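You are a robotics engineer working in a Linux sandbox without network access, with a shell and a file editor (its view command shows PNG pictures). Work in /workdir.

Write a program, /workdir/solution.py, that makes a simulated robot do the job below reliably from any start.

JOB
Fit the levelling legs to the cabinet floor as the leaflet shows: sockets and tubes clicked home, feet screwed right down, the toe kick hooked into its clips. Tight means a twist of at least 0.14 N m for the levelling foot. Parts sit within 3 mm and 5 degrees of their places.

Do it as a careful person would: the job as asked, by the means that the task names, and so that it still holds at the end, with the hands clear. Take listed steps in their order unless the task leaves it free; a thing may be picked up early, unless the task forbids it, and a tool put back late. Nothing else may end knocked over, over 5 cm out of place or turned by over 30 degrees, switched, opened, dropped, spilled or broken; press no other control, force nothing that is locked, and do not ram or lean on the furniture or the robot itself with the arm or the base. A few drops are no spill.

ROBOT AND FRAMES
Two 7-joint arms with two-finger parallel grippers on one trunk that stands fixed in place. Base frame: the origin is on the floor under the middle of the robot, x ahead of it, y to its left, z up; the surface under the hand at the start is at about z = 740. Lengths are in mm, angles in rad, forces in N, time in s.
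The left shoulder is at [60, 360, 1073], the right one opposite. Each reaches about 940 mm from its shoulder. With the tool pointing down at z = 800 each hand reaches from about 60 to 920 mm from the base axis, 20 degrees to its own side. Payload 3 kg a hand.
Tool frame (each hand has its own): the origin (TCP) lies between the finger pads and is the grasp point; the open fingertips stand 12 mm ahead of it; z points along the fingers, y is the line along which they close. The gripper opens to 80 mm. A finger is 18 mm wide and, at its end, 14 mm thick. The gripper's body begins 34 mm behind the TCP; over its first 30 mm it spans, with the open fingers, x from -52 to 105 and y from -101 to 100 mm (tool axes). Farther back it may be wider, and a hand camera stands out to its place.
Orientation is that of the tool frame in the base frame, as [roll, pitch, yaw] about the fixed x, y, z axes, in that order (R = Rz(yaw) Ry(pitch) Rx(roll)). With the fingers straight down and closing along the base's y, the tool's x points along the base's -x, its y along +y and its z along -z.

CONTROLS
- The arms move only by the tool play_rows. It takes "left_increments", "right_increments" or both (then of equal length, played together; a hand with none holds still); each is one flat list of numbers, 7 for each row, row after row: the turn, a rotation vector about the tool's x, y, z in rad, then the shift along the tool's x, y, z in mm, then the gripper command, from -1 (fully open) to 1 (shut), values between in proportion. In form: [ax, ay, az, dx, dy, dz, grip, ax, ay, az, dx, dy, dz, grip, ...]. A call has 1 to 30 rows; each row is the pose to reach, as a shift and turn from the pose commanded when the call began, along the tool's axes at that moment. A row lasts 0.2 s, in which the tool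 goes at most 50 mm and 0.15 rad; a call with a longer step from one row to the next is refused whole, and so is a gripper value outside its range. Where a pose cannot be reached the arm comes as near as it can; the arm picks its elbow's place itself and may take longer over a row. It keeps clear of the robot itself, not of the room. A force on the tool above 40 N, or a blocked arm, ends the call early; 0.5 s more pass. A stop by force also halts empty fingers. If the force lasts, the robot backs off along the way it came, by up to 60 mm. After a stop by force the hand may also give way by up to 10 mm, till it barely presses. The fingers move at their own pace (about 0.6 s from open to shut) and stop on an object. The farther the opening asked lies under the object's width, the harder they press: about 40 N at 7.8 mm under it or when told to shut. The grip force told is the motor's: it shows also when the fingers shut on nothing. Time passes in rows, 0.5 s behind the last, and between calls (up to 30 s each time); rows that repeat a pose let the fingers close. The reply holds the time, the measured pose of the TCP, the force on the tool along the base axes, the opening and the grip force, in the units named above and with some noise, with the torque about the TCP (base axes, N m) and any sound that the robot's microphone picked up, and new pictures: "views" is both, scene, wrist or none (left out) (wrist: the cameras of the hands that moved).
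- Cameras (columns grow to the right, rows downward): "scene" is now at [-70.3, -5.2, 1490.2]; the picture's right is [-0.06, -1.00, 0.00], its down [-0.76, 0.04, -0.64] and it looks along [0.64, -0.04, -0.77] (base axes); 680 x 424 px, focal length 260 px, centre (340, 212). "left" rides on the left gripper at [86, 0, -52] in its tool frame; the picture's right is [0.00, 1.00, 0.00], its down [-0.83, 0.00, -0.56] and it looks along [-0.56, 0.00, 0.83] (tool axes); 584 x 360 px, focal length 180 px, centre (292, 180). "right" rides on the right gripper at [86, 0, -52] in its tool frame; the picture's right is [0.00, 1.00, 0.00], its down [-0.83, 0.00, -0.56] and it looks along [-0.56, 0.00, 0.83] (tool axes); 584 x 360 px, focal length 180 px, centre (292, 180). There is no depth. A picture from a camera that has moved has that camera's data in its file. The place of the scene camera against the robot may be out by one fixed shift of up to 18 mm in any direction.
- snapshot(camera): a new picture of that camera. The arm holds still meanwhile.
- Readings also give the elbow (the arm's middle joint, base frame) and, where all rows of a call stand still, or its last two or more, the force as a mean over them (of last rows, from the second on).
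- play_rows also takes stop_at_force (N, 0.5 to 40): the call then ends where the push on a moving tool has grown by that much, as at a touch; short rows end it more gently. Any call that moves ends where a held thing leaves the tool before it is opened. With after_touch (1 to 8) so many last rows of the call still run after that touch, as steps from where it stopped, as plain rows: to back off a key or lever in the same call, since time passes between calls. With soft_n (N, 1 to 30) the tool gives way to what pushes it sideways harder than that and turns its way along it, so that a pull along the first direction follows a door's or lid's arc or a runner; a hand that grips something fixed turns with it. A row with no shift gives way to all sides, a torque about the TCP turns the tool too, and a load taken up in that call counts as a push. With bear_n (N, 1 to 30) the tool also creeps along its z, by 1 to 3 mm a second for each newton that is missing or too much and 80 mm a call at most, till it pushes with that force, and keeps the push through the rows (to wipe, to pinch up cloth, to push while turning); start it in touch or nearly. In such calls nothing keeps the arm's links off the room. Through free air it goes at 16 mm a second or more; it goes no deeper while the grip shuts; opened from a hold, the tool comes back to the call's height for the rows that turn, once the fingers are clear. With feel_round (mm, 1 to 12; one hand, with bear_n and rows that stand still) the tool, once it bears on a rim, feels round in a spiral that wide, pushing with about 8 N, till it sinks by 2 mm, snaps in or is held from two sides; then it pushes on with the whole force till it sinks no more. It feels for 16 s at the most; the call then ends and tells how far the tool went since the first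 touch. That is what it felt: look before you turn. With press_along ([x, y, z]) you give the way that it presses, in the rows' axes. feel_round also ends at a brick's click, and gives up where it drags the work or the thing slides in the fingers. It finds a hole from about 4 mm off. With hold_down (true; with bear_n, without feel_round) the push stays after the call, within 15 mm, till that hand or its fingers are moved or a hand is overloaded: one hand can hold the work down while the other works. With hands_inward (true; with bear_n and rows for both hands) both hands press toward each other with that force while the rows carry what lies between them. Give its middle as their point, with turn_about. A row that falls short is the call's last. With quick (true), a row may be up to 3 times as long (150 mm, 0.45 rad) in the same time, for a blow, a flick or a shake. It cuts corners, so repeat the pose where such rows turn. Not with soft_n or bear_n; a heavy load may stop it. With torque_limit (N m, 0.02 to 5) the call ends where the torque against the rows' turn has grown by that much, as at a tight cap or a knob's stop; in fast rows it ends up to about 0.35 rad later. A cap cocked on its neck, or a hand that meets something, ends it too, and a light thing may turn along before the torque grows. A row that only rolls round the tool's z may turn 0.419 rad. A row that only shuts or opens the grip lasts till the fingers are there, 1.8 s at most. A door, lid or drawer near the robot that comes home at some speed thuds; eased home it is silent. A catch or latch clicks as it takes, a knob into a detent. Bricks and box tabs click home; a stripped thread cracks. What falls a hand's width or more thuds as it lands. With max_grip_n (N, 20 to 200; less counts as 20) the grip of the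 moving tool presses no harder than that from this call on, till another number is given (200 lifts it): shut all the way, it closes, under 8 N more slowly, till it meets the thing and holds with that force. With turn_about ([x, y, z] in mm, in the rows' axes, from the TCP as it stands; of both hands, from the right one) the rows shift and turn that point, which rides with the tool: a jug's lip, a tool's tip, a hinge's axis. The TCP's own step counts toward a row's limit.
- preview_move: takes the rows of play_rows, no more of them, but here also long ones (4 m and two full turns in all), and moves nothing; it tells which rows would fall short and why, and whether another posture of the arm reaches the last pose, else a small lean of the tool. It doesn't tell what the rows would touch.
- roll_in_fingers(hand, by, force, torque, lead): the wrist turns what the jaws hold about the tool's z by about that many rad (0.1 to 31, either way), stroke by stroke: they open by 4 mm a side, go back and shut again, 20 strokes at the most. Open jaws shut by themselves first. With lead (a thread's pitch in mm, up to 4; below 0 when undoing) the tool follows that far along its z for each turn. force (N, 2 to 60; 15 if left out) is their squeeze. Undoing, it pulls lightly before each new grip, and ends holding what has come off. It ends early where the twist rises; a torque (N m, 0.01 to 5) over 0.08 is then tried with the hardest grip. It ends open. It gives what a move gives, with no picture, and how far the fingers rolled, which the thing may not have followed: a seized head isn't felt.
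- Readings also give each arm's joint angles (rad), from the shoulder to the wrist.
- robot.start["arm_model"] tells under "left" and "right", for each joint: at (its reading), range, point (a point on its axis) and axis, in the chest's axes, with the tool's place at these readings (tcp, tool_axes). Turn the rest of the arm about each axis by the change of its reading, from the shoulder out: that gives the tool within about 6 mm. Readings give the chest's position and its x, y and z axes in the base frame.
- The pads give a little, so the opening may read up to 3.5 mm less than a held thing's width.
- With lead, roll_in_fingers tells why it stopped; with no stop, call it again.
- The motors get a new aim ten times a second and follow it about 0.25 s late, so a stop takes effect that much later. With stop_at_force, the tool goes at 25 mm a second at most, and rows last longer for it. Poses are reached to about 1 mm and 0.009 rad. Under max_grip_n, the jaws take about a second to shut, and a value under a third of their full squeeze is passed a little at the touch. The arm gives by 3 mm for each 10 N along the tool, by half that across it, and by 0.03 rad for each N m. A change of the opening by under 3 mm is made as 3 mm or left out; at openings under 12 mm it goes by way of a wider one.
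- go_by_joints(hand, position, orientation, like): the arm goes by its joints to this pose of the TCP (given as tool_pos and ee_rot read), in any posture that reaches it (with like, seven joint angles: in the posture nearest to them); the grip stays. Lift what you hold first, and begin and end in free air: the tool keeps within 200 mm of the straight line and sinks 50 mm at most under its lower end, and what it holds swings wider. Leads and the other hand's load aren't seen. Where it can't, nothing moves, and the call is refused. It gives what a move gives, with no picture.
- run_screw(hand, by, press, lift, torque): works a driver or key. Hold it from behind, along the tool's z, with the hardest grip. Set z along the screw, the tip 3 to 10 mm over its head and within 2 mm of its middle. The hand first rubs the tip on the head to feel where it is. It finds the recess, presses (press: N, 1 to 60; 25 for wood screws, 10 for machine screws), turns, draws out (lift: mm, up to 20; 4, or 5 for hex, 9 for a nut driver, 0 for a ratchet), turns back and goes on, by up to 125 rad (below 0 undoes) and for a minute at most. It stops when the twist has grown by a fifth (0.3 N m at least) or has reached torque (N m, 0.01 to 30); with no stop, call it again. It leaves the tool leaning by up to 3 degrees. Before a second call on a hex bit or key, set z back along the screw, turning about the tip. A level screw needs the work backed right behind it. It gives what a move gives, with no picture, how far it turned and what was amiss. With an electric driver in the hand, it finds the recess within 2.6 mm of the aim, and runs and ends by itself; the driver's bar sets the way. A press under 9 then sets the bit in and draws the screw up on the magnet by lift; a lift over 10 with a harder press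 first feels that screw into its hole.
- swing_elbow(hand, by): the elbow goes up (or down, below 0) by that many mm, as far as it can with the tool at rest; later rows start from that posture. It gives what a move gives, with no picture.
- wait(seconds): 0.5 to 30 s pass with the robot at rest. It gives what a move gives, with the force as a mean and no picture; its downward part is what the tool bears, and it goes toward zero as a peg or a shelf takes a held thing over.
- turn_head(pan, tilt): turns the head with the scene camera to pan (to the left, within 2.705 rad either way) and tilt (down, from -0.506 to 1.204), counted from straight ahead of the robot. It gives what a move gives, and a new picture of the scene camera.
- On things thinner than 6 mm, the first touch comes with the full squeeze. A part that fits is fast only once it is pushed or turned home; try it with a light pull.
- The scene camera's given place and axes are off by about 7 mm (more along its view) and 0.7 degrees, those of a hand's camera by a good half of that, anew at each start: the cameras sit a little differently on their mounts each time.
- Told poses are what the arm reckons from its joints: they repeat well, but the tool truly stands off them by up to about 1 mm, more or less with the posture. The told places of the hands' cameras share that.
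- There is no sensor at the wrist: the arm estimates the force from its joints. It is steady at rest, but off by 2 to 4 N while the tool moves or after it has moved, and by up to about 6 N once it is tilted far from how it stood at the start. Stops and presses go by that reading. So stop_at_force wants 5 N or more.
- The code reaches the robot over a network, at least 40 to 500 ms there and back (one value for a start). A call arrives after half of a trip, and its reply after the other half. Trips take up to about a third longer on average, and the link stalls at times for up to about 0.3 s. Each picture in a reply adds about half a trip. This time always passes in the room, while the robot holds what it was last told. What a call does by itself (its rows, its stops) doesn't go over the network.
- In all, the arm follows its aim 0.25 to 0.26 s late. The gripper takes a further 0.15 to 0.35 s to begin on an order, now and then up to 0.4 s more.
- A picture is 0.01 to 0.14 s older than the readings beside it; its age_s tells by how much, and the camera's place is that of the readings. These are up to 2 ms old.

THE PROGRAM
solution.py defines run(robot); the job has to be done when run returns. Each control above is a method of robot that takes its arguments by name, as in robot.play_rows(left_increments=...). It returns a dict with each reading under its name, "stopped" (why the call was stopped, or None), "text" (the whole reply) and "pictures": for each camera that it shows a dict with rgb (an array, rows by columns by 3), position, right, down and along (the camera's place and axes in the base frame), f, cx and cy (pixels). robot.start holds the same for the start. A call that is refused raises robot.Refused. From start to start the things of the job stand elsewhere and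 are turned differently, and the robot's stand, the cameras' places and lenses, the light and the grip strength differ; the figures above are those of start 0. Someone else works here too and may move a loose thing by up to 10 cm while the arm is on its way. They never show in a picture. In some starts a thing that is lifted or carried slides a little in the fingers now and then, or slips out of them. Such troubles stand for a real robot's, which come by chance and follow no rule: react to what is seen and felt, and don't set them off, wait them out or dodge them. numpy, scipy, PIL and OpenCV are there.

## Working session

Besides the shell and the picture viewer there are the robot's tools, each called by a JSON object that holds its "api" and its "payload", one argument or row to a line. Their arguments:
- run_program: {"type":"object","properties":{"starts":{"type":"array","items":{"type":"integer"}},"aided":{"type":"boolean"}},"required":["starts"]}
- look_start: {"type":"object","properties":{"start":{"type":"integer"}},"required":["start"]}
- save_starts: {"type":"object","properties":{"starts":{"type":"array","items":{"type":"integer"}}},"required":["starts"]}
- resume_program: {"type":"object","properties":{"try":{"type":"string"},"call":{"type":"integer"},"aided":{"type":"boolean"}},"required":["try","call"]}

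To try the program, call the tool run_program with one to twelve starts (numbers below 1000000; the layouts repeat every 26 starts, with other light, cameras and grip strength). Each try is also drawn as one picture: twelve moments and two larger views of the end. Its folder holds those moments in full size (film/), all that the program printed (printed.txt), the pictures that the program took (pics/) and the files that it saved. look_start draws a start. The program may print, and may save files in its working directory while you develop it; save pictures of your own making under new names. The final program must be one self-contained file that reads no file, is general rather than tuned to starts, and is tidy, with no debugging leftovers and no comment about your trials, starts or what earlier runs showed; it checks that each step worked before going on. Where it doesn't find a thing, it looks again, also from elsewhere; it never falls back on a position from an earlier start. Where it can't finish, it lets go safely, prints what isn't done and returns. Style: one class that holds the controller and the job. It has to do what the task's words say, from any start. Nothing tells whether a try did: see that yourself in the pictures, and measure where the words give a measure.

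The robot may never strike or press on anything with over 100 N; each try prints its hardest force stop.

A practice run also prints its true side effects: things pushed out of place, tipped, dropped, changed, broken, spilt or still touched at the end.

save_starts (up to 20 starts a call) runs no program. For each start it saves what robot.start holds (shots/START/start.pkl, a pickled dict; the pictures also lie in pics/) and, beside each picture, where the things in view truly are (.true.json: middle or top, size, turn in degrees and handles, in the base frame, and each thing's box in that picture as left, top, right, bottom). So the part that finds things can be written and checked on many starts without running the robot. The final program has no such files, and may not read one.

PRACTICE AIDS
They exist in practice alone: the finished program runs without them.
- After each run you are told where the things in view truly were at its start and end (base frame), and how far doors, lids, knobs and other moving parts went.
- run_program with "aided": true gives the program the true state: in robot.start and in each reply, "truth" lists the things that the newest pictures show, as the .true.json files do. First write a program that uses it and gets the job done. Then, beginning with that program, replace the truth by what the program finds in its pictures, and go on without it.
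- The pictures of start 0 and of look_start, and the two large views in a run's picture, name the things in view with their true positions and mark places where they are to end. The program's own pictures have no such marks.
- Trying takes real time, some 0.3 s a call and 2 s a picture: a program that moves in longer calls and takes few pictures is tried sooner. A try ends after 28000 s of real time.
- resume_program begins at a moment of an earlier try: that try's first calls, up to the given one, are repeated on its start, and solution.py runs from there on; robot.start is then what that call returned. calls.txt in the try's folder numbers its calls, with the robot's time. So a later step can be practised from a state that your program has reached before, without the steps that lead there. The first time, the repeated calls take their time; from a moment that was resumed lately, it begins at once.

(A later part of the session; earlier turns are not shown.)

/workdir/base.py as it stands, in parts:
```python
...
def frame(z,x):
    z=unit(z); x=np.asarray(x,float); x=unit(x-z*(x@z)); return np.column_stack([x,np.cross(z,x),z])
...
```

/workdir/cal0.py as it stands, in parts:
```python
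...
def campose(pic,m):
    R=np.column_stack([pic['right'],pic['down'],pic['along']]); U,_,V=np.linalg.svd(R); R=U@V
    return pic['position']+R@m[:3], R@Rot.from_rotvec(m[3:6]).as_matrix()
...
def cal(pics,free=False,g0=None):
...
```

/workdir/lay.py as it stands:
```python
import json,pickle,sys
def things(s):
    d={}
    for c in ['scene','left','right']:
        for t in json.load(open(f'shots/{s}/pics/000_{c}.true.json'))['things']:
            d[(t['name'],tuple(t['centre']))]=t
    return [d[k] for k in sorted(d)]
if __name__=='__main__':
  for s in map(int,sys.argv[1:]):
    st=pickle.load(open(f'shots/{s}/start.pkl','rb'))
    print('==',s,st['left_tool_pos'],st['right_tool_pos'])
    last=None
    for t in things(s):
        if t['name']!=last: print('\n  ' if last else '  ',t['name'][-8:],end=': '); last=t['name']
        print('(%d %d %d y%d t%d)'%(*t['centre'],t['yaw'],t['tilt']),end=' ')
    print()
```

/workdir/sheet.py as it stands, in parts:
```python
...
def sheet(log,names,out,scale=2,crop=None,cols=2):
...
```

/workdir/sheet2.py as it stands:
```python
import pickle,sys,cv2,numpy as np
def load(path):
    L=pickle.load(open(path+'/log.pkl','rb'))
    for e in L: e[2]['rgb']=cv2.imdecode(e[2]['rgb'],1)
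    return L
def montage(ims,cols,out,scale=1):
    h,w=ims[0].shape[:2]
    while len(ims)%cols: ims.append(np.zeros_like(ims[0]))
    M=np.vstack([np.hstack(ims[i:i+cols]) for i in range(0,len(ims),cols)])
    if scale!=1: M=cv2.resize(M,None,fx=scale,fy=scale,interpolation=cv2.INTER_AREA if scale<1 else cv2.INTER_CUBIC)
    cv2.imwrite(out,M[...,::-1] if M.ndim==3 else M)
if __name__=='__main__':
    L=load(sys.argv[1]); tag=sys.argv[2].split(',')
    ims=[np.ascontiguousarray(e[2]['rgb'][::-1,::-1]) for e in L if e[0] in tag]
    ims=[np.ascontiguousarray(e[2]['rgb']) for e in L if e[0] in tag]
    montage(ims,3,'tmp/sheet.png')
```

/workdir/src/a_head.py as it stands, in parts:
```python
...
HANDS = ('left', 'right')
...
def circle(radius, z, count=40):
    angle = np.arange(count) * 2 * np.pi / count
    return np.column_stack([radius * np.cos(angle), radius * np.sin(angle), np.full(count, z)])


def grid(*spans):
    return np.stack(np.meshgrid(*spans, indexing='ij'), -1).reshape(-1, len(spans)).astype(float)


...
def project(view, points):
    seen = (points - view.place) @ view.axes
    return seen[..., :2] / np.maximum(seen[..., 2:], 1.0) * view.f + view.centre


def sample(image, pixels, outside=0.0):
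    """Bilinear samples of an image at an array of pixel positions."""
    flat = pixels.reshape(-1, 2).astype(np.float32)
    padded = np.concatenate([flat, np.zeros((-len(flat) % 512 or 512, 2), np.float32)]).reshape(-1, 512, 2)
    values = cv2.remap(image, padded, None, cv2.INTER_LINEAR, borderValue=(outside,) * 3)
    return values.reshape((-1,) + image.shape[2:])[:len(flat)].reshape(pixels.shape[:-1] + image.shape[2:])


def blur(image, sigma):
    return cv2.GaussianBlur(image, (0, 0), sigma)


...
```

View /workdir/tmp/sheet.png

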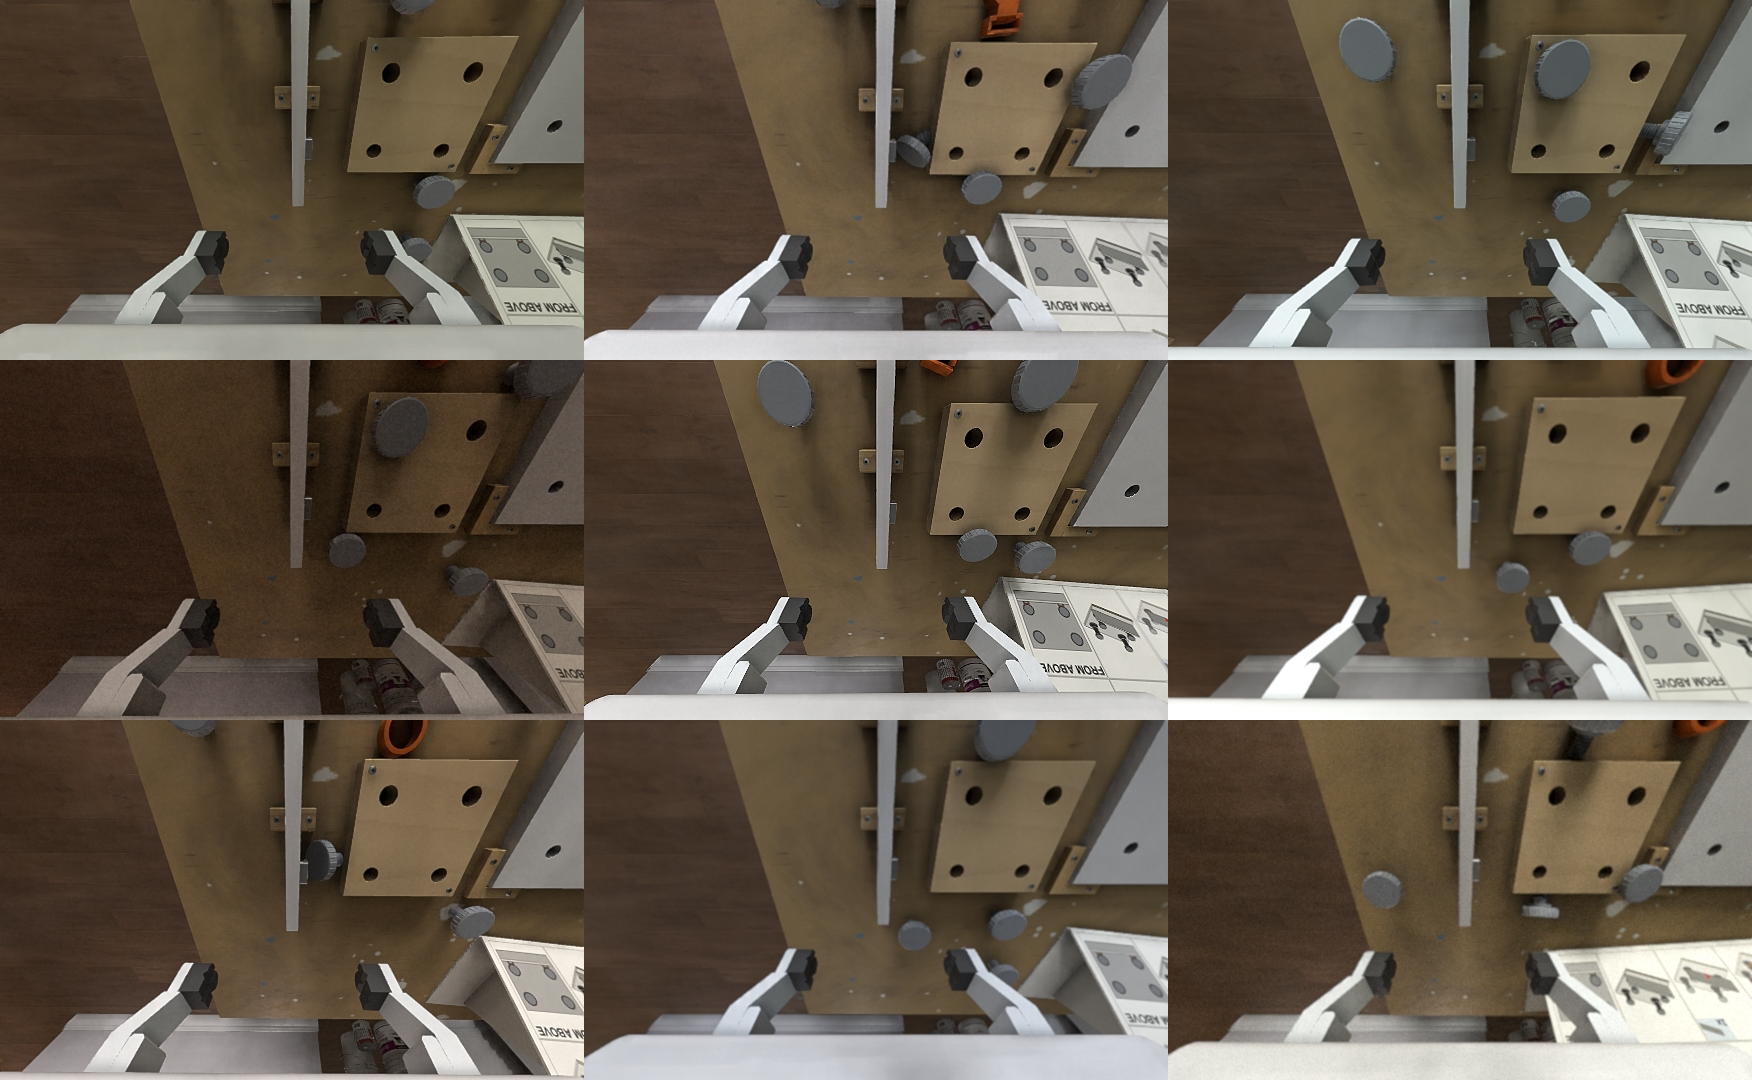

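```bash
cd /workdir; cat > v0.py <<'E'
import sys,pickle,time
exec(open('src/a_head.py').read())
from sheet2 import load,montage
DATA={0:'runs/010_start0',1:'runs/010_start1',**{s:'runs/011_start%d'%s for s in [4,5,8,9,10,12,14,19,25]}}
from cal0 import cal,campose
from lay import things
np.set_printoptions(precision=3,suppress=True,linewidth=170)
out={}
for s,path in DATA.items():
    L=load(path); c=[t for t in things(s) if 'panel' in t['name']][0]['centre']
    for h in HANDS:
        pics=[e[2] for e in L if e[1]==h and e[0]=='cal']
        m,g,r=cal(pics,False,[c[0],c[1],758,0,100,-40,90,7.2,140,150.])
        print(s,h,pics[0]['f'],m[:6],g[:3]-[c[0],c[1],758],round(g[3],4),r)
        out[s,h]=(m,g)
pickle.dump(out,open('tmp/cal.pkl','wb'))
E
python3 v0.py
```

```text
0 left 179.7 [-0.769 -0.415  1.845 -0.004 -0.004 -0.001] [ 1.044  0.073 -0.965] 0.0037 [0.17, 0.21, 0.16, 0.15, 0.25]
0 right 179.7 [ 1.237  0.88   5.813  0.005 -0.007  0.011] [ 1.32   0.396 -0.808] -0.0087 [0.11, 0.11, 0.15, 0.17, 0.17]
1 left 179.7 [-4.684  0.29   9.831  0.     0.002 -0.002] [-1.296 -0.59  -0.863] 0.0047 [0.12, 0.14, 0.18, 0.16, 0.15]
1 right 179.7 [ 0.968  1.54   2.577 -0.002  0.002 -0.004] [-1.922 -0.163 -1.513] 0.0029 [0.18, 0.22, 0.2, 0.21, 0.14]
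4 left 179.7 [-6.839  0.639 -0.174  0.008 -0.01  -0.   ] [ 0.206  0.199 -1.183] 0.0081 [0.16, 0.17, 0.13, 0.15, 0.22]
4 right 179.7 [-1.987  1.22  -4.562 -0.001 -0.003 -0.004] [ 0.918 -1.7   -0.266] 0.0105 [0.16, 0.18, 0.22, 0.26, 0.15]
5 left 179.7 [ 3.389 -3.143 -4.921 -0.006  0.003 -0.003] [-1.631  0.351 -1.334] 0.001 [0.24, 0.18, 0.18, 0.24, 0.2]
5 right 179.7 [-0.763 -1.159 -6.09   0.005 -0.002 -0.001] [-1.924  0.227 -0.621] -0.0027 [0.12, 0.18, 0.21, 0.16, 0.18]
8 left 179.7 [-1.383 -0.65   6.623  0.006  0.001 -0.001] [ 0.153  1.003 -0.857] -0.0019 [0.18, 0.21, 0.14, 0.26, 0.18]
8 right 179.7 [ 3.304 -1.715  0.029 -0.004 -0.001 -0.004] [ 0.048  0.4   -0.539] 0.0033 [0.12, 0.17, 0.16, 0.2, 0.12]
9 left 179.7 [-4.176 -0.291  0.061  0.001  0.008 -0.001] [-0.803  0.846 -1.402] 0.0067 [0.21, 0.2, 0.17, 0.21, 0.16]
9 right 179.7 [-1.296 -0.448  3.896 -0.002  0.009 -0.007] [-1.271  0.732 -1.116] 0.0067 [0.19, 0.21, 0.24, 0.23, 0.14]
10 left 179.7 [ 2.86   2.165 -1.595  0.003  0.004 -0.002] [ 0.329  0.516 -0.643] -0.002 [0.15, 0.11, 0.13, 0.13, 0.13]
10 right 179.7 [-0.331 -3.745 -6.019 -0.005  0.002  0.006] [ 0.201  1.172 -1.555] -0.0038 [0.17, 0.2, 0.21, 0.23, 0.2]
12 left 179.7 [-2.314 -2.281  5.052 -0.004 -0.002 -0.008] [-1.053  0.168 -0.562] 0.0033 [0.15, 0.14, 0.17, 0.15]
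12 right 179.7 [ 2.012 -0.981 -1.212  0.002 -0.004  0.001] [-0.427  1.959 -0.545] -0.0025 [0.18, 0.12, 0.19, 0.14, 0.15]
14 left 179.7 [-2.298  0.237  7.537 -0.002  0.003 -0.001] [-0.078 -1.376 -0.057] 0.0014 [0.12, 0.24, 0.22, 0.19, 0.15]
14 right 179.7 [ 3.854 -4.589 -0.469 -0.    -0.004 -0.   ] [ 0.329 -1.695 -0.914] -0.0054 [0.19, 0.18, 0.16, 0.22, 0.18]
19 left 179.7 [-1.453 -1.712  7.145  0.002  0.004 -0.004] [ 0.039 -1.075 -1.286] -0.0002 [0.26, 0.21, 0.23, 0.25, 0.18]
19 right 179.7 [ -2.163   0.765 -13.898   0.001  -0.002   0.004] [ 0.665 -1.187 -1.677] -0.0065 [0.17, 0.17, 0.14, 0.13, 0.15]
25 left 179.7 [ 0.654  1.784 -0.031 -0.005 -0.004  0.007] [ 0.759  1.269 -1.075] -0.0025 [0.17, 0.21, 0.16, 0.25, 0.17]
25 right 179.7 [-1.794  0.653 -7.207  0.004  0.005 -0.01 ] [-0.005  0.369 -0.251] 0.0079 [0.18, 0.25, 0.17, 0.16, 0.19]
```

```bash
cd /workdir; cat > v1.py <<'E'
exec(open('src/a_head.py').read())
import pickle
from sheet2 import load,montage
DATA={0:'runs/010_start0',1:'runs/010_start1',**{s:'runs/011_start%d'%s for s in [4,5,8,9,10,12,14,19,25]}}
from cal0 import campose
from lay import things
np.set_printoptions(precision=2,suppress=True,linewidth=190)
C=pickle.load(open('tmp/cal.pkl','rb'))
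def V(p,m):
    c,R=campose(p,m); return Record(place=c,axes=R,f=p['f'],centre=np.array([p['cx']-.5,p['cy']-.5]),rgb=p['rgb'].astype(np.float32))
ims=[]
for s,path in DATA.items():
    L=load(path); T=things(s)
    for h in HANDS:
        m,g=C[s,h]; vs=[V(e[2],m) for e in L if e[1]==h]
        P=grid(np.arange(-80,81,20),np.arange(-70,71,20),[0])+g[:3]
        w=np.median(np.concatenate([sample(v.rgb,project(v,P)) for v in vs[1:-4]]),0)
        def stat(P):
            o=[]
            for v in vs:
                u=project(v,P); ok=(u[:,1]>3)&(u[:,1]<225)&(u[:,0]>3)&(u[:,0]<580)
                if ok.mean()>.7:
                    c=np.median(sample(v.rgb,u[ok]),0)/w; o.append([c.mean(),(c[0]-c[2])/(c[0]+c[2])])
            return np.percentile(o,[10,50,90],axis=0).T.ravel() if o else None
        print(s,h,'w',w.round(),'panel',stat(P),'bench',stat(grid([-185],np.arange(-100,100,10),[-18])+g[:3]),end=' ')
        if h=='right':
            ft=[t for t in T if 'foot' in t['name'] and t['tilt']<2]
            print('foot',stat(circle(12,20)+ft[0]['centre']))
        else:
            ft=[t for t in T if 'tube' in t['name']]
            print('tube',stat(circle(8,0)+ft[0]['centre']))
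        if (s,h) in[(9,'left'),(9,'right'),(8,'right'),(10,'left')]:
            v=vs[-3]; im=blur(v.rgb,.8)/w
            ims+=[np.clip(im*150,0,255).astype(np.uint8)]
            c=(im[...,0]-im[...,2])/(im[...,0]+im[...,2]+.05)
            ims+=[cv2.applyColorMap(np.clip((c+.15)/.6*255,0,255).astype(np.uint8),cv2.COLORMAP_TURBO)[...,::-1]]
            ims+=[cv2.applyColorMap(np.clip(im[...,0]/1.3*255,0,255).astype(np.uint8),cv2.COLORMAP_TURBO)[...,::-1]]
montage(ims,3,'tmp/sheet.png')
E
python3 v1.py
```

```text
0 left w [116. 118. 117.] panel [ 0.97  0.98  1.08 -0.   -0.    0.  ] bench [0.63 0.67 0.8  0.17 0.22 0.26] tube [ 0.19  0.2   0.21 -0.02  0.    0.03]
0 right w [128. 130. 128.] panel [ 0.96  1.02  1.1  -0.    0.    0.  ] bench [0.59 0.68 0.81 0.17 0.21 0.25] foot [ 0.7   0.74  0.76 -0.03 -0.03 -0.03]
1 left w [128. 128. 121.] panel [ 0.95  1.01  1.01 -0.   -0.   -0.  ] bench [0.61 0.64 0.74 0.17 0.22 0.26] tube [ 0.2   0.3   0.39 -0.02 -0.01  0.01]
1 right w [121. 124. 122.] panel [ 0.96  1.01  1.02 -0.   -0.    0.  ] bench [0.6  0.68 0.73 0.18 0.23 0.25] foot [ 0.66  0.69  0.72 -0.03  0.    0.03]
4 left w [118. 121. 115.] panel [ 0.96  0.99  1.03 -0.   -0.    0.  ] bench [0.62 0.66 0.76 0.17 0.23 0.25] tube [ 0.14  0.16  0.2  -0.    0.01  0.04]
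4 right w [114. 113. 105.] panel [0.96 1.01 1.08 0.   0.   0.  ] bench [0.6  0.64 0.74 0.18 0.24 0.26] foot [ 0.64  0.69  0.69 -0.03 -0.03 -0.03]
5 left w [130. 133. 135.] panel [0.96 1.01 1.06 0.   0.   0.  ] bench [0.62 0.68 0.72 0.19 0.24 0.25] tube [ 0.25  0.26  0.3  -0.02 -0.01 -0.  ]
5 right w [132. 131. 130.] panel [ 0.98  1.    1.07 -0.   -0.    0.  ] bench [0.62 0.67 0.74 0.19 0.23 0.26] foot [ 0.69  0.71  0.73 -0.04 -0.    0.03]
8 left w [136. 139. 135.] panel [ 0.99  1.01  1.02 -0.    0.    0.  ] bench [0.64 0.68 0.73 0.17 0.22 0.25] tube [ 0.21  0.34  0.34 -0.02 -0.02  0.01]
8 right w [120. 124. 121.] panel [ 0.96  1.02  1.07 -0.    0.    0.  ] bench [0.63 0.67 0.73 0.2  0.23 0.26] foot [ 0.68  0.73  0.78 -0.03  0.01  0.05]
9 left w [130. 122. 114.] panel [ 0.93  0.99  1.03 -0.   -0.    0.  ] bench [0.61 0.65 0.74 0.17 0.24 0.25] tube [ 0.24  0.27  0.3  -0.01  0.    0.01]
9 right w [95. 84. 75.] panel [ 0.95  1.    1.02 -0.    0.    0.  ] bench [0.59 0.64 0.68 0.21 0.24 0.28] foot [ 0.62  0.64  0.66 -0.03 -0.03 -0.03]
10 left w [120. 118. 113.] panel [ 0.95  1.    1.07 -0.    0.    0.  ] bench [0.59 0.66 0.74 0.18 0.23 0.26] tube [ 0.24  0.31  0.37 -0.02 -0.02  0.  ]
10 right w [125. 124. 121.] panel [ 0.98  0.99  1.05 -0.    0.    0.  ] bench [0.61 0.65 0.7  0.19 0.23 0.26] foot [ 0.67  0.71  0.71 -0.03 -0.03 -0.03]
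12 left w [129. 127. 118.] panel [0.94 1.01 1.03 0.   0.   0.  ] bench [0.58 0.67 0.7  0.19 0.23 0.26] tube [ 0.2   0.21  0.23 -0.    0.01  0.03]
12 right w [138. 138. 131.] panel [0.95 0.99 1.05 0.   0.   0.  ] bench [0.63 0.65 0.7  0.2  0.23 0.25] foot [ 0.63  0.72  0.73 -0.04 -0.03 -0.03]
14 left w [112. 116. 116.] panel [ 0.96  0.98  1.04 -0.    0.    0.  ] bench [0.58 0.66 0.78 0.16 0.22 0.26] tube [ 0.09  0.1   0.13 -0.03 -0.02  0.03]
14 right w [132. 127. 123.] panel [ 0.92  0.99  1.06 -0.    0.    0.  ] bench [0.61 0.67 0.74 0.17 0.23 0.26] foot [ 0.69  0.7   0.71 -0.04 -0.03 -0.03]
19 left w [124. 127. 127.] panel [ 0.96  1.    1.06 -0.   -0.    0.  ] bench [0.6  0.64 0.68 0.18 0.23 0.26] tube [ 0.2   0.21  0.25 -0.02 -0.01  0.  ]
19 right w [128. 130. 132.] panel [ 0.94  1.02  1.03 -0.    0.    0.  ] bench [0.6  0.63 0.68 0.19 0.23 0.26] foot [ 0.64  0.64  0.64 -0.03 -0.03 -0.03]
25 left w [116. 116. 111.] panel [ 0.94  0.98  1.08 -0.    0.    0.  ] bench [0.63 0.72 0.73 0.18 0.23 0.26] tube [ 0.17  0.23  0.39 -0.02  0.02  0.07]
25 right w [147. 145. 137.] panel [ 0.91  1.    1.03 -0.   -0.    0.  ] bench [0.57 0.67 0.72 0.18 0.24 0.25] foot [ 0.63  0.66  0.68 -0.03 -0.03 -0.03]
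```

View /workdir/tmp/sheet.png

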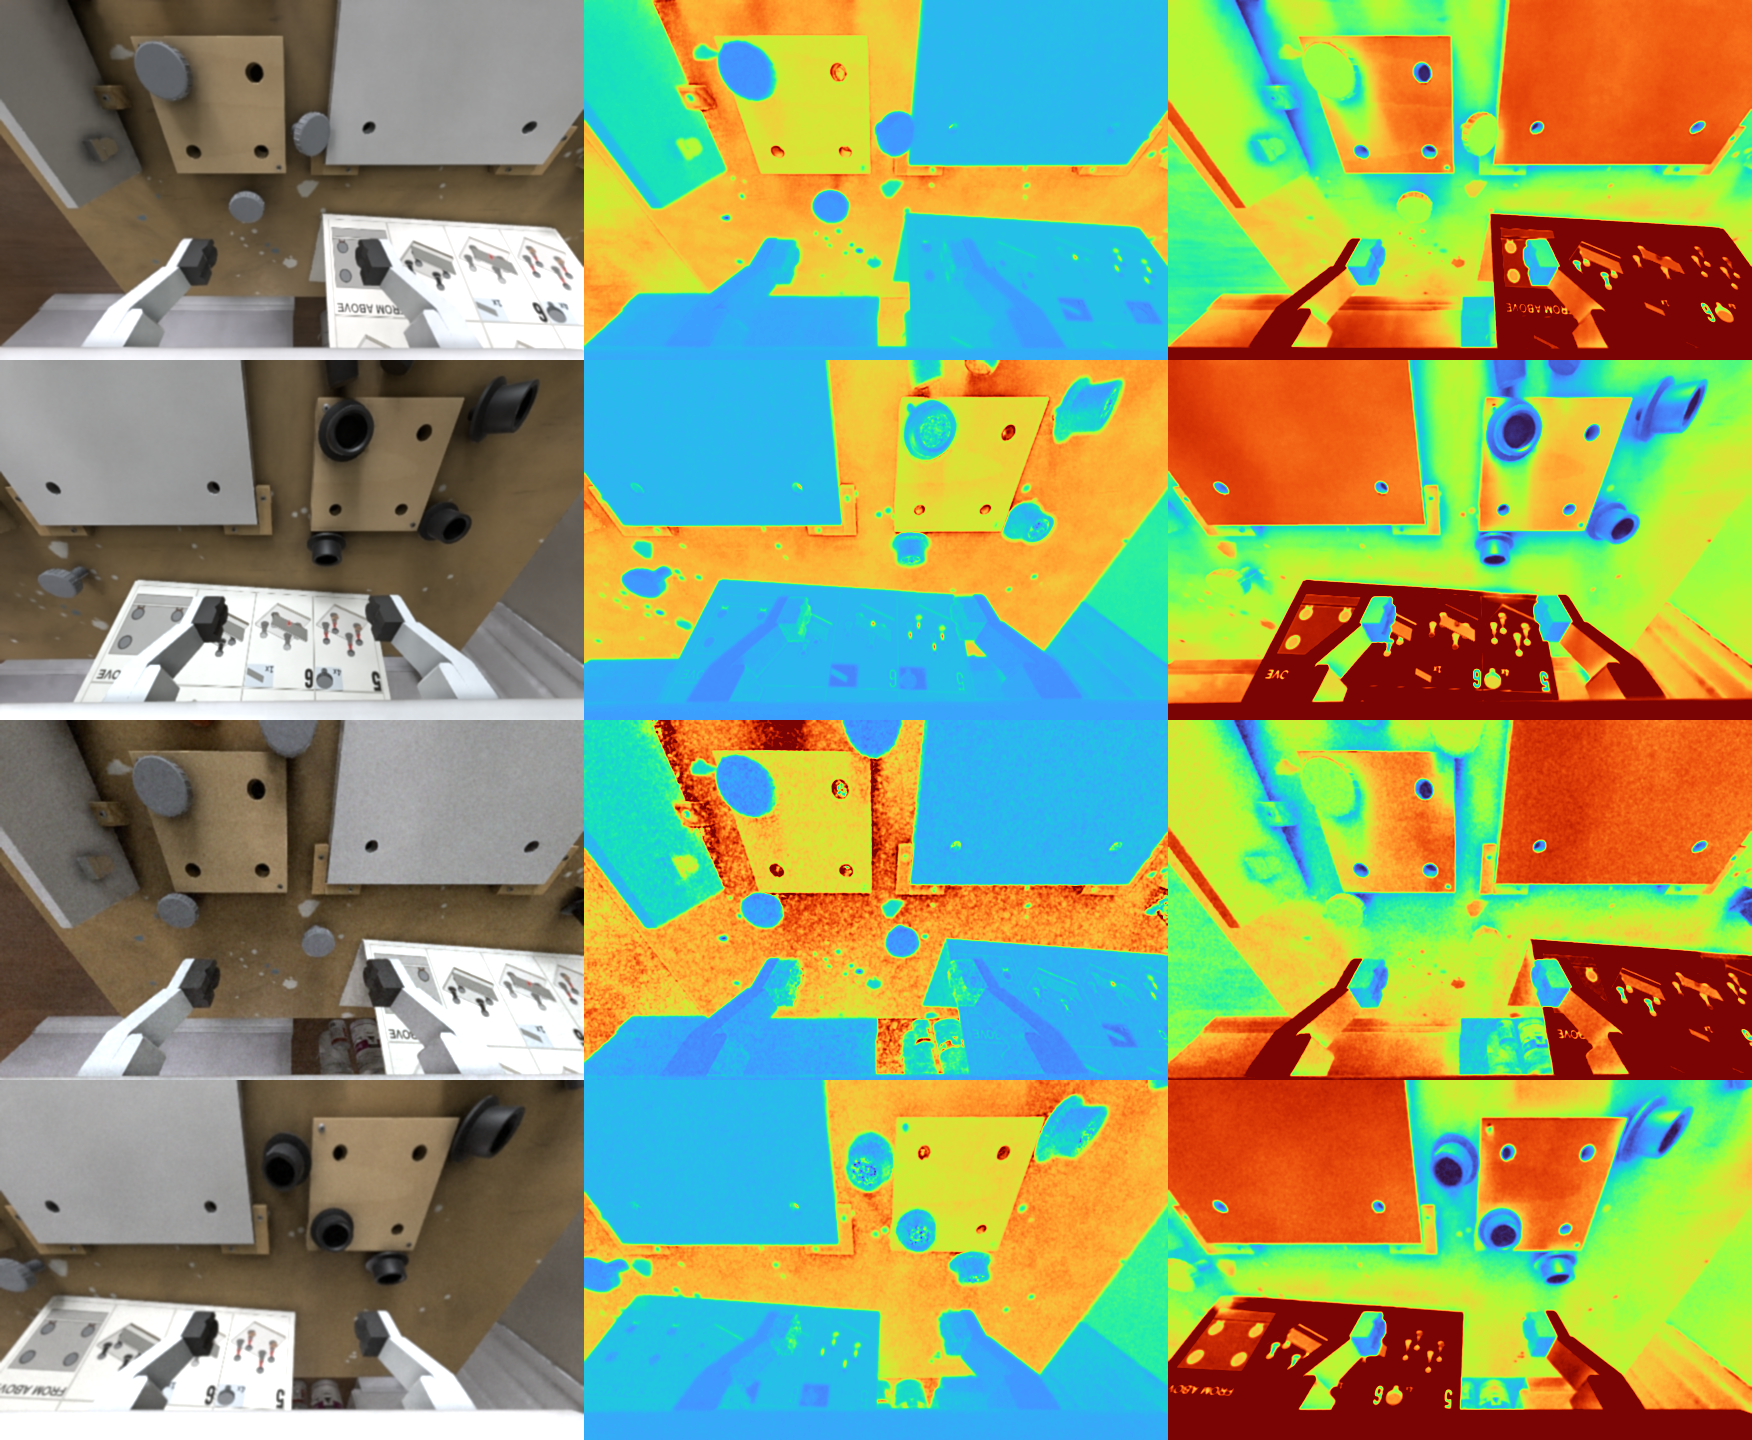

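```bash
cd /workdir; cat > src/a_head.py <<'E'
"""Fit the levelling legs and the toe kick to a cabinet floor, in the order of the leaflet.

The hand cameras are calibrated on the floor panel, the parts are found by fitting their
outlines, and every grasp is planned against a model of the bench. Lengths are in mm.
"""
from types import SimpleNamespace as Record

import cv2
import numpy as np
from scipy.optimize import least_squares
from scipy.spatial.transform import Rotation

HANDS = ('left', 'right')
SIDE = {'left': 1, 'right': -1}
OTHER = {'left': 'right', 'right': 'left'}
UP = np.array([0.0, 0.0, 1.0])
FINGERS_DOWN = np.diag([-1.0, 1.0, -1.0])
CAMERA_AT = np.array([86.0, 0.0, -52.0])
CAMERA_LOOKS = np.array([-0.563, 0.0, 0.826])

BENCH_Z = 740.0
PANEL_HALF = np.array([140.0, 150.0])
PANEL_THICKNESS = 18.0
HOLES = np.array([[90.0, -100, 0], [90, 100, 0], [-40, -100, 0], [-40, 100, 0]])
HOLE_RADIUS = 7.2


def rod(radius, low, high):
    """An upright cylinder as a solid: middle, half sizes and radius."""
    return [0, 0, (low + high) / 2, 0, 0, (high - low) / 2, radius]


def slab(xs, ys, zs):
    """A box as a solid: middle, half sizes and radius."""
    spans = np.array([xs, ys, zs], float)
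    return [*spans.mean(1), *np.ptp(spans, axis=1) / 2, 0]


# A part's z points up once it is fitted; a clip's x points to its pocket. Rests are the tilts in
# degrees at which a part lies still, each with the number of picks it then takes to fit it.
SHAPES = {
    'socket': Record(tone='black', rests={0: 1, 30: 2, 107: 3, 180: 4},
                     solids=[rod(7, -20.5, -7.5), rod(29, -7.5, -4.5), rod(21.25, -4.5, 20.5)]),
    'tube': Record(tone='black', rests={0: 1, 90: 2, 180: 3}, solids=[rod(15, -36, 36)]),
    'foot': Record(tone='grey', rests={0: 1, 59: 2, 90: 3, 180: 4},
                   solids=[rod(8, -20, 2), rod(13, 2, 7), rod(24.25, 7, 20)]),
    'clip': Record(tone='orange', rests={0: 1, 180: 3},
                   solids=[rod(19.7, -9, 9), slab((15, 26), (-9.5, 9.5), (-9, 9)),
                           slab((25.5, 40.3), (-16, 16), (-9, 9))]),
    'kick': Record(tone='plain', solids=[slab((-150, 150), (-6, 6), (-46, 46)),
                                         slab((-110, -90), (6, 16), (-16, 9)), slab((90, 110), (6, 16), (-16, 9))]),
    'rack': Record(tone='wood', solids=[slab((-75, 75), (-75, 75), (-1, 0))]),
    'leaflet': Record(tone='white', solids=[slab((0, 340), (-215, 215), (-1, 0))]),
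    'panel': Record(tone='plain', solids=[slab((-140, 140), (-150, 150), (-18, 0))]),
}


# ---------------------------------------------------------------------------- geometry

def unit(v):
    v = np.asarray(v, float)
    return v / (np.linalg.norm(v, axis=-1, keepdims=True) + 1e-12)


def turn(axis, angle):
    return Rotation.from_rotvec(np.asarray(axis, float) * angle).as_matrix()


def rotvec(matrix):
    return Rotation.from_matrix(matrix).as_rotvec()


def pose(place=(0, 0, 0), axes=np.eye(3)):
    """A rigid transform as a 4 x 4 matrix."""
    matrix = np.eye(4)
    matrix[:3, :3], matrix[:3, 3] = axes, place
    return matrix


def apply(matrix, points):
    return np.asarray(points, float) @ matrix[:3, :3].T + matrix[:3, 3]


def shifted(matrix, by):
    moved = matrix.copy()
    moved[..., :3, 3] += by
    return moved


def nudged(matrix, step):
    """The pose shifted by step[:3] and turned by step[3:] about its own origin."""
    return pose(matrix[:3, 3] + step[:3], turn(step[3:], 1) @ matrix[:3, :3])


def heading(vector):
    return np.arctan2(vector[1], vector[0])


def tilt(matrix):
    """The angle of the z axis from upright, in degrees."""
    return np.degrees(np.arccos(np.clip(matrix[..., 2, 2], -1, 1)))


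def tool_axes(yaw, pitch=0.0):
    """Fingers down with the camera looking toward yaw; pitch swings the fingers that way."""
    return turn(UP, yaw) @ turn([0, 1, 0], -pitch) @ FINGERS_DOWN


def looking_at(target, distance, yaw=0.0, pitch=0.0):
    """The tool pose that puts a target in the middle of the hand's picture."""
    axes = tool_axes(yaw, pitch)
    return pose(target - axes @ (CAMERA_AT + distance * CAMERA_LOOKS), axes)


def circle(radius, z, count=40):
    angle = np.arange(count) * 2 * np.pi / count
    return np.column_stack([radius * np.cos(angle), radius * np.sin(angle), np.full(count, z)])


def grid(*spans):
    return np.stack(np.meshgrid(*spans, indexing='ij'), -1).reshape(-1, len(spans)).astype(float)


def corners(solid):
    """Points whose convex hull is the solid."""
    if solid[6]:
        return np.vstack([circle(solid[6], -solid[5]), circle(solid[6], solid[5])]) + solid[:3]
    return grid([-1, 1], [-1, 1], [-1, 1]) * solid[3:6] + solid[:3]


for _shape in SHAPES.values():
    _shape.pieces = [corners(solid) for solid in _shape.solids]


def resting(kind, degrees, yaw, place):
    """The pose of a part that lies on a place with its top tilted toward yaw."""
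    axes = turn(UP, yaw) @ turn([0, 1, 0], np.radians(degrees))
    return pose(place - UP * (np.vstack(SHAPES[kind].pieces) @ axes[2]).min(), axes)


def taper(low, high):
    """The corners of a tapering block between two rectangles (z, x span, y span)."""
    return np.vstack([grid(xs, ys, [z]) for z, xs, ys in (low, high)])


def finger_blocks(opening):
    """The fingers as convex blocks in the tool's frame."""
    face = opening / 2
    tip = taper((12, (-9, 9), (face, face + 14)), (-8, (-9, 9), (face, face + 15)))
    shank = taper((-8, (-9, 9), (face + 2, face + 15)), (-34, (-12, 12), (face + 6, face + 31)))
    return [block * [1, side, 1] for block in (tip, shank) for side in (1, -1)]


BODY_BLOCKS = [
    taper((-34, (-21, 21), (-100, 100)), (-100, (-32, 32), (-102, 102))),
    taper((-42, (-53, -30), (-17, 17)), (-85, (-53, -30), (-17, 17))),
    taper((-44, (88, 99), (-22, 22)), (-86, (72, 116), (-22, 22))),
    taper((-100, (-44, 44), (-44, 44)), (-200, (-46, 46), (-46, 46))),
]
E
cat > src/b_vision.py <<'E'


# ---------------------------------------------------------------------------- pictures

def project(view, points):
    seen = (points - view.place) @ view.axes
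    return seen[..., :2] / np.maximum(seen[..., 2:], 1.0) * view.f + view.centre


def sample(image, pixels):
    """Bilinear samples of an image at an array of pixel positions; zero outside it."""
    flat = pixels.reshape(-1, 2).astype(np.float32)
    padded = np.concatenate([flat, np.zeros((-len(flat) % 512 or 512, 2), np.float32)])
    values = cv2.remap(image, padded.reshape(-1, 512, 2), None, cv2.INTER_LINEAR)
    return values.reshape((-1,) + image.shape[2:])[:len(flat)].reshape(pixels.shape[:-1] + image.shape[2:])


def ramp(values, zero, one):
    return np.clip((values - zero) / (one - zero), 0, 1)


def cover(view, pieces, grow=0):
    """The pixels that convex pieces cover, as a picture of ones and zeros."""
    mask = np.zeros(view.rgb.shape[:2], np.uint8)
    for piece in pieces:
        hull = cv2.convexHull(np.round(project(view, piece) * 8).astype(np.int32))
        cv2.fillConvexPoly(mask, hull, 1, shift=3)
    return cv2.dilate(mask, np.ones((2 * grow + 1,) * 2)).astype(np.float32)


def placed_pieces(kind, placed):
    return [apply(placed, piece) for piece in SHAPES[kind].pieces]


def tones_of(rgb, neutral):
    """How much each pixel looks like each material; neutral marks where grey things stand."""
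    red, green, blue = cv2.GaussianBlur(rgb, (0, 0), 0.7).transpose(2, 0, 1)
    light, warmth = (red + green + blue) / 3, (red - blue) / (red + blue + 0.05)
    plain = ramp(warmth, 0.22, 0.10)
    bluish = ramp(cv2.GaussianBlur(warmth, (0, 0), 1.0), -0.003, -0.022)
    return {'plain': plain * ramp(light, 0.15, 0.35),
            'black': plain * ramp(light, 0.68, 0.42),
            'grey': (plain + neutral * (bluish - plain)) * ramp(light, 0.15, 0.4) * ramp(light, 1.0, 0.8),
            'orange': ramp((red - green) / (red + green + 0.1), 0.2, 0.36),
            'wood': (1 - plain) * ramp(blue, 0.3, 0.7),
            'white': plain * ramp(light, 0.9, 1.4)}


def outline(view, kind, placed, spacing=2.0):
    """Points on the outline of a thing as the view sees it, and their outward normals in the picture."""
    hulls = []
    for points in placed_pieces(kind, placed):
        pixels = project(view, points)
        order = cv2.convexHull(pixels.astype(np.float32), returnPoints=False)[:, 0]
        sides = np.roll(pixels[order], -1, 0) - pixels[order]
        hulls.append((points[order], pixels[order], sides, unit(sides[:, ::-1] * [1, -1])))
    found = []
    for hull in hulls:
        points, _, sides, normals = hull
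        lengths = np.linalg.norm(sides, axis=1) + 1e-9
        ends = np.cumsum(lengths)
        along = np.arange(0, ends[-1], max(spacing, ends[-1] / 400))
        k = np.searchsorted(ends, along)
        spots = points[k] + (np.roll(points, -1, 0) - points)[k] * (1 - (ends[k] - along) / lengths[k])[:, None]
        free = (spots - view.place) @ view.axes[:, 2] > 20
        for other in hulls:
            if other is not hull:
                free &= (project(view, spots) @ other[3].T - (other[1] * other[3]).sum(1)).max(1) > 0
        found.append(np.hstack([spots, normals[k]])[free])
    found = np.vstack(found)
    return found[:, :3], found[:, 3:]


def edges(view, image, pixels, normals, reach):
    """How far out along each normal the image falls most, and where that is a clear, visible edge."""
    offsets = np.arange(-reach - 2, reach + 2.1, 0.25)
    line = pixels[:, None] + normals[:, None] * offsets[:, None]
    profile, colours, at = sample(image, line), sample(view.rgb, line), offsets[2:-2]
    fall = profile[:, :-4] - profile[:, 4:]
    peak = (fall * (1 - 0.4 * (at / reach) ** 2))[:, 6:-6].argmax(1) + 6
    near = abs(at - at[peak][:, None]) < 1.6
    change = np.linalg.norm(colours[:, :-4] - colours[:, 4:], axis=2) * near
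    weight = np.clip(change - 0.6 * change.max(1, keepdims=True), 0, None) + 1e-9 * near
    clear = (fall[np.arange(len(peak)), peak] > 0.12) & ((sample(view.visible, line) > 0.99) | ~np.pad(near, ((0, 0), (2, 2)))).all(1)
    return (weight * at).sum(1) / weight.sum(1), clear


def fit_outline(views, kind, placed, slack, reaches=(5, 3, 2, 2)):
    """The pose whose outline lies on the edges in the views, and the share of the outline that does.

    Slack is how far the pose is expected to be out, along and about its own axes.
    """
    start, share = placed, 0.0
    stiffness = np.diag(1 / np.asarray(slack, float) ** 2)
    for reach in reaches:
        rows, misses, seen = [np.zeros((0, 6))], [np.zeros(0)], 0
        for view in views:
            points, normals = outline(view, kind, placed)
            pixels = project(view, points)
            shown = sample(view.visible, pixels) > 0.99
            if shown.sum() < 8:
                continue
            points, normals, pixels = points[shown], normals[shown], pixels[shown]
            offset, clear = edges(view, view.tones[SHAPES[kind].tone], pixels, normals, reach)
            depth = (points - view.place) @ view.axes[:, 2:]
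            pull = np.column_stack([normals * view.f, -((pixels - view.centre) * normals).sum(1)]) / depth
            pull = pull @ view.axes.T @ placed[:3, :3]
            rows.append(np.hstack([pull, np.cross(apply(np.linalg.inv(placed), points), pull)])[clear])
            misses.append(offset[clear])
            seen += len(points)
        rows, misses = np.vstack(rows), np.concatenate(misses)
        moved = np.linalg.inv(start) @ placed
        moved, step = np.concatenate([moved[:3, 3], rotvec(moved[:3, :3])]), np.zeros(6)
        for scale in (reach, 0.4 * reach, 0.25 * reach):
            weight = 1 / (1 + ((misses - rows @ step) / scale) ** 2) ** 2
            step = np.linalg.solve(rows.T * weight @ rows + stiffness, rows.T @ (weight * misses) - stiffness @ moved)
        placed = placed @ pose(step[:3], turn(step[3:], 1))
        share = (abs(misses - rows @ step) < 0.9).sum() / max(seen, 20)
    return placed, share


def best_shift(views, kind, placed, shifts, width):
    """The shifted pose with the most contrast across its outline, and that contrast."""
    total, count = np.zeros(len(shifts)), 0
    for view in views:
        points, normals = outline(view, kind, placed, 4.0)
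        pixels = project(view, points + shifts[:, None])
        across = normals * width * view.f / np.linalg.norm(points - view.place, axis=1, keepdims=True)
        inner, outer = (sample(view.marks[SHAPES[kind].tone], pixels + side * across) for side in (-1, 1))
        total += (inner[..., 0] * outer[..., 1] - outer[..., 0] * inner[..., 1]).sum(1)
        count += (inner[..., 1] * outer[..., 1]).sum(1)
    contrast = total / (count + 0.2 * np.max(count) + 10)
    return shifted(placed, shifts[contrast.argmax()]), contrast.max()
E
cat > vt.py <<'E'
exec(open('src/a_head.py').read()+open('src/b_vision.py').read())
import pickle,time,sys
from sheet2 import load,montage
from lay import things
DATA={0:'runs/010_start0',1:'runs/010_start1',**{s:'runs/011_start%d'%s for s in [4,5,8,9,10,12,14,19,25]}}
np.set_printoptions(precision=2,suppress=True,linewidth=190)
E
cat > v2.py <<'E'
exec(open('vt.py').read())
from cal0 import campose
C=pickle.load(open('tmp/cal.pkl','rb'))
ims=[]
for s,h in[(4,'right'),(19,'right'),(1,'left')]:
    L=load(DATA[s]); e=[e for e in L if e[1]==h][-1]; c,R=campose(e[2],C[s,h][0]); p=e[2]
    v=Record(place=c,axes=R,f=p['f'],centre=np.array([p['cx']-.5,p['cy']-.5]),rgb=p['rgb'].astype(np.float32))
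    im=cv2.resize(p['rgb'],None,fx=3,fy=3,interpolation=cv2.INTER_CUBIC)
    for b in finger_blocks(e[5])+BODY_BLOCKS[:1]:
        u=project(v,apply(e[4],b)); cv2.polylines(im,[cv2.convexHull(((u+.5)*3).astype(np.int32))],True,(255,0,0),1)
    ims.append(im[600:])
montage(ims,1,'tmp/sheet.png')
E
python3 v2.py
```

```text
(no output)
```

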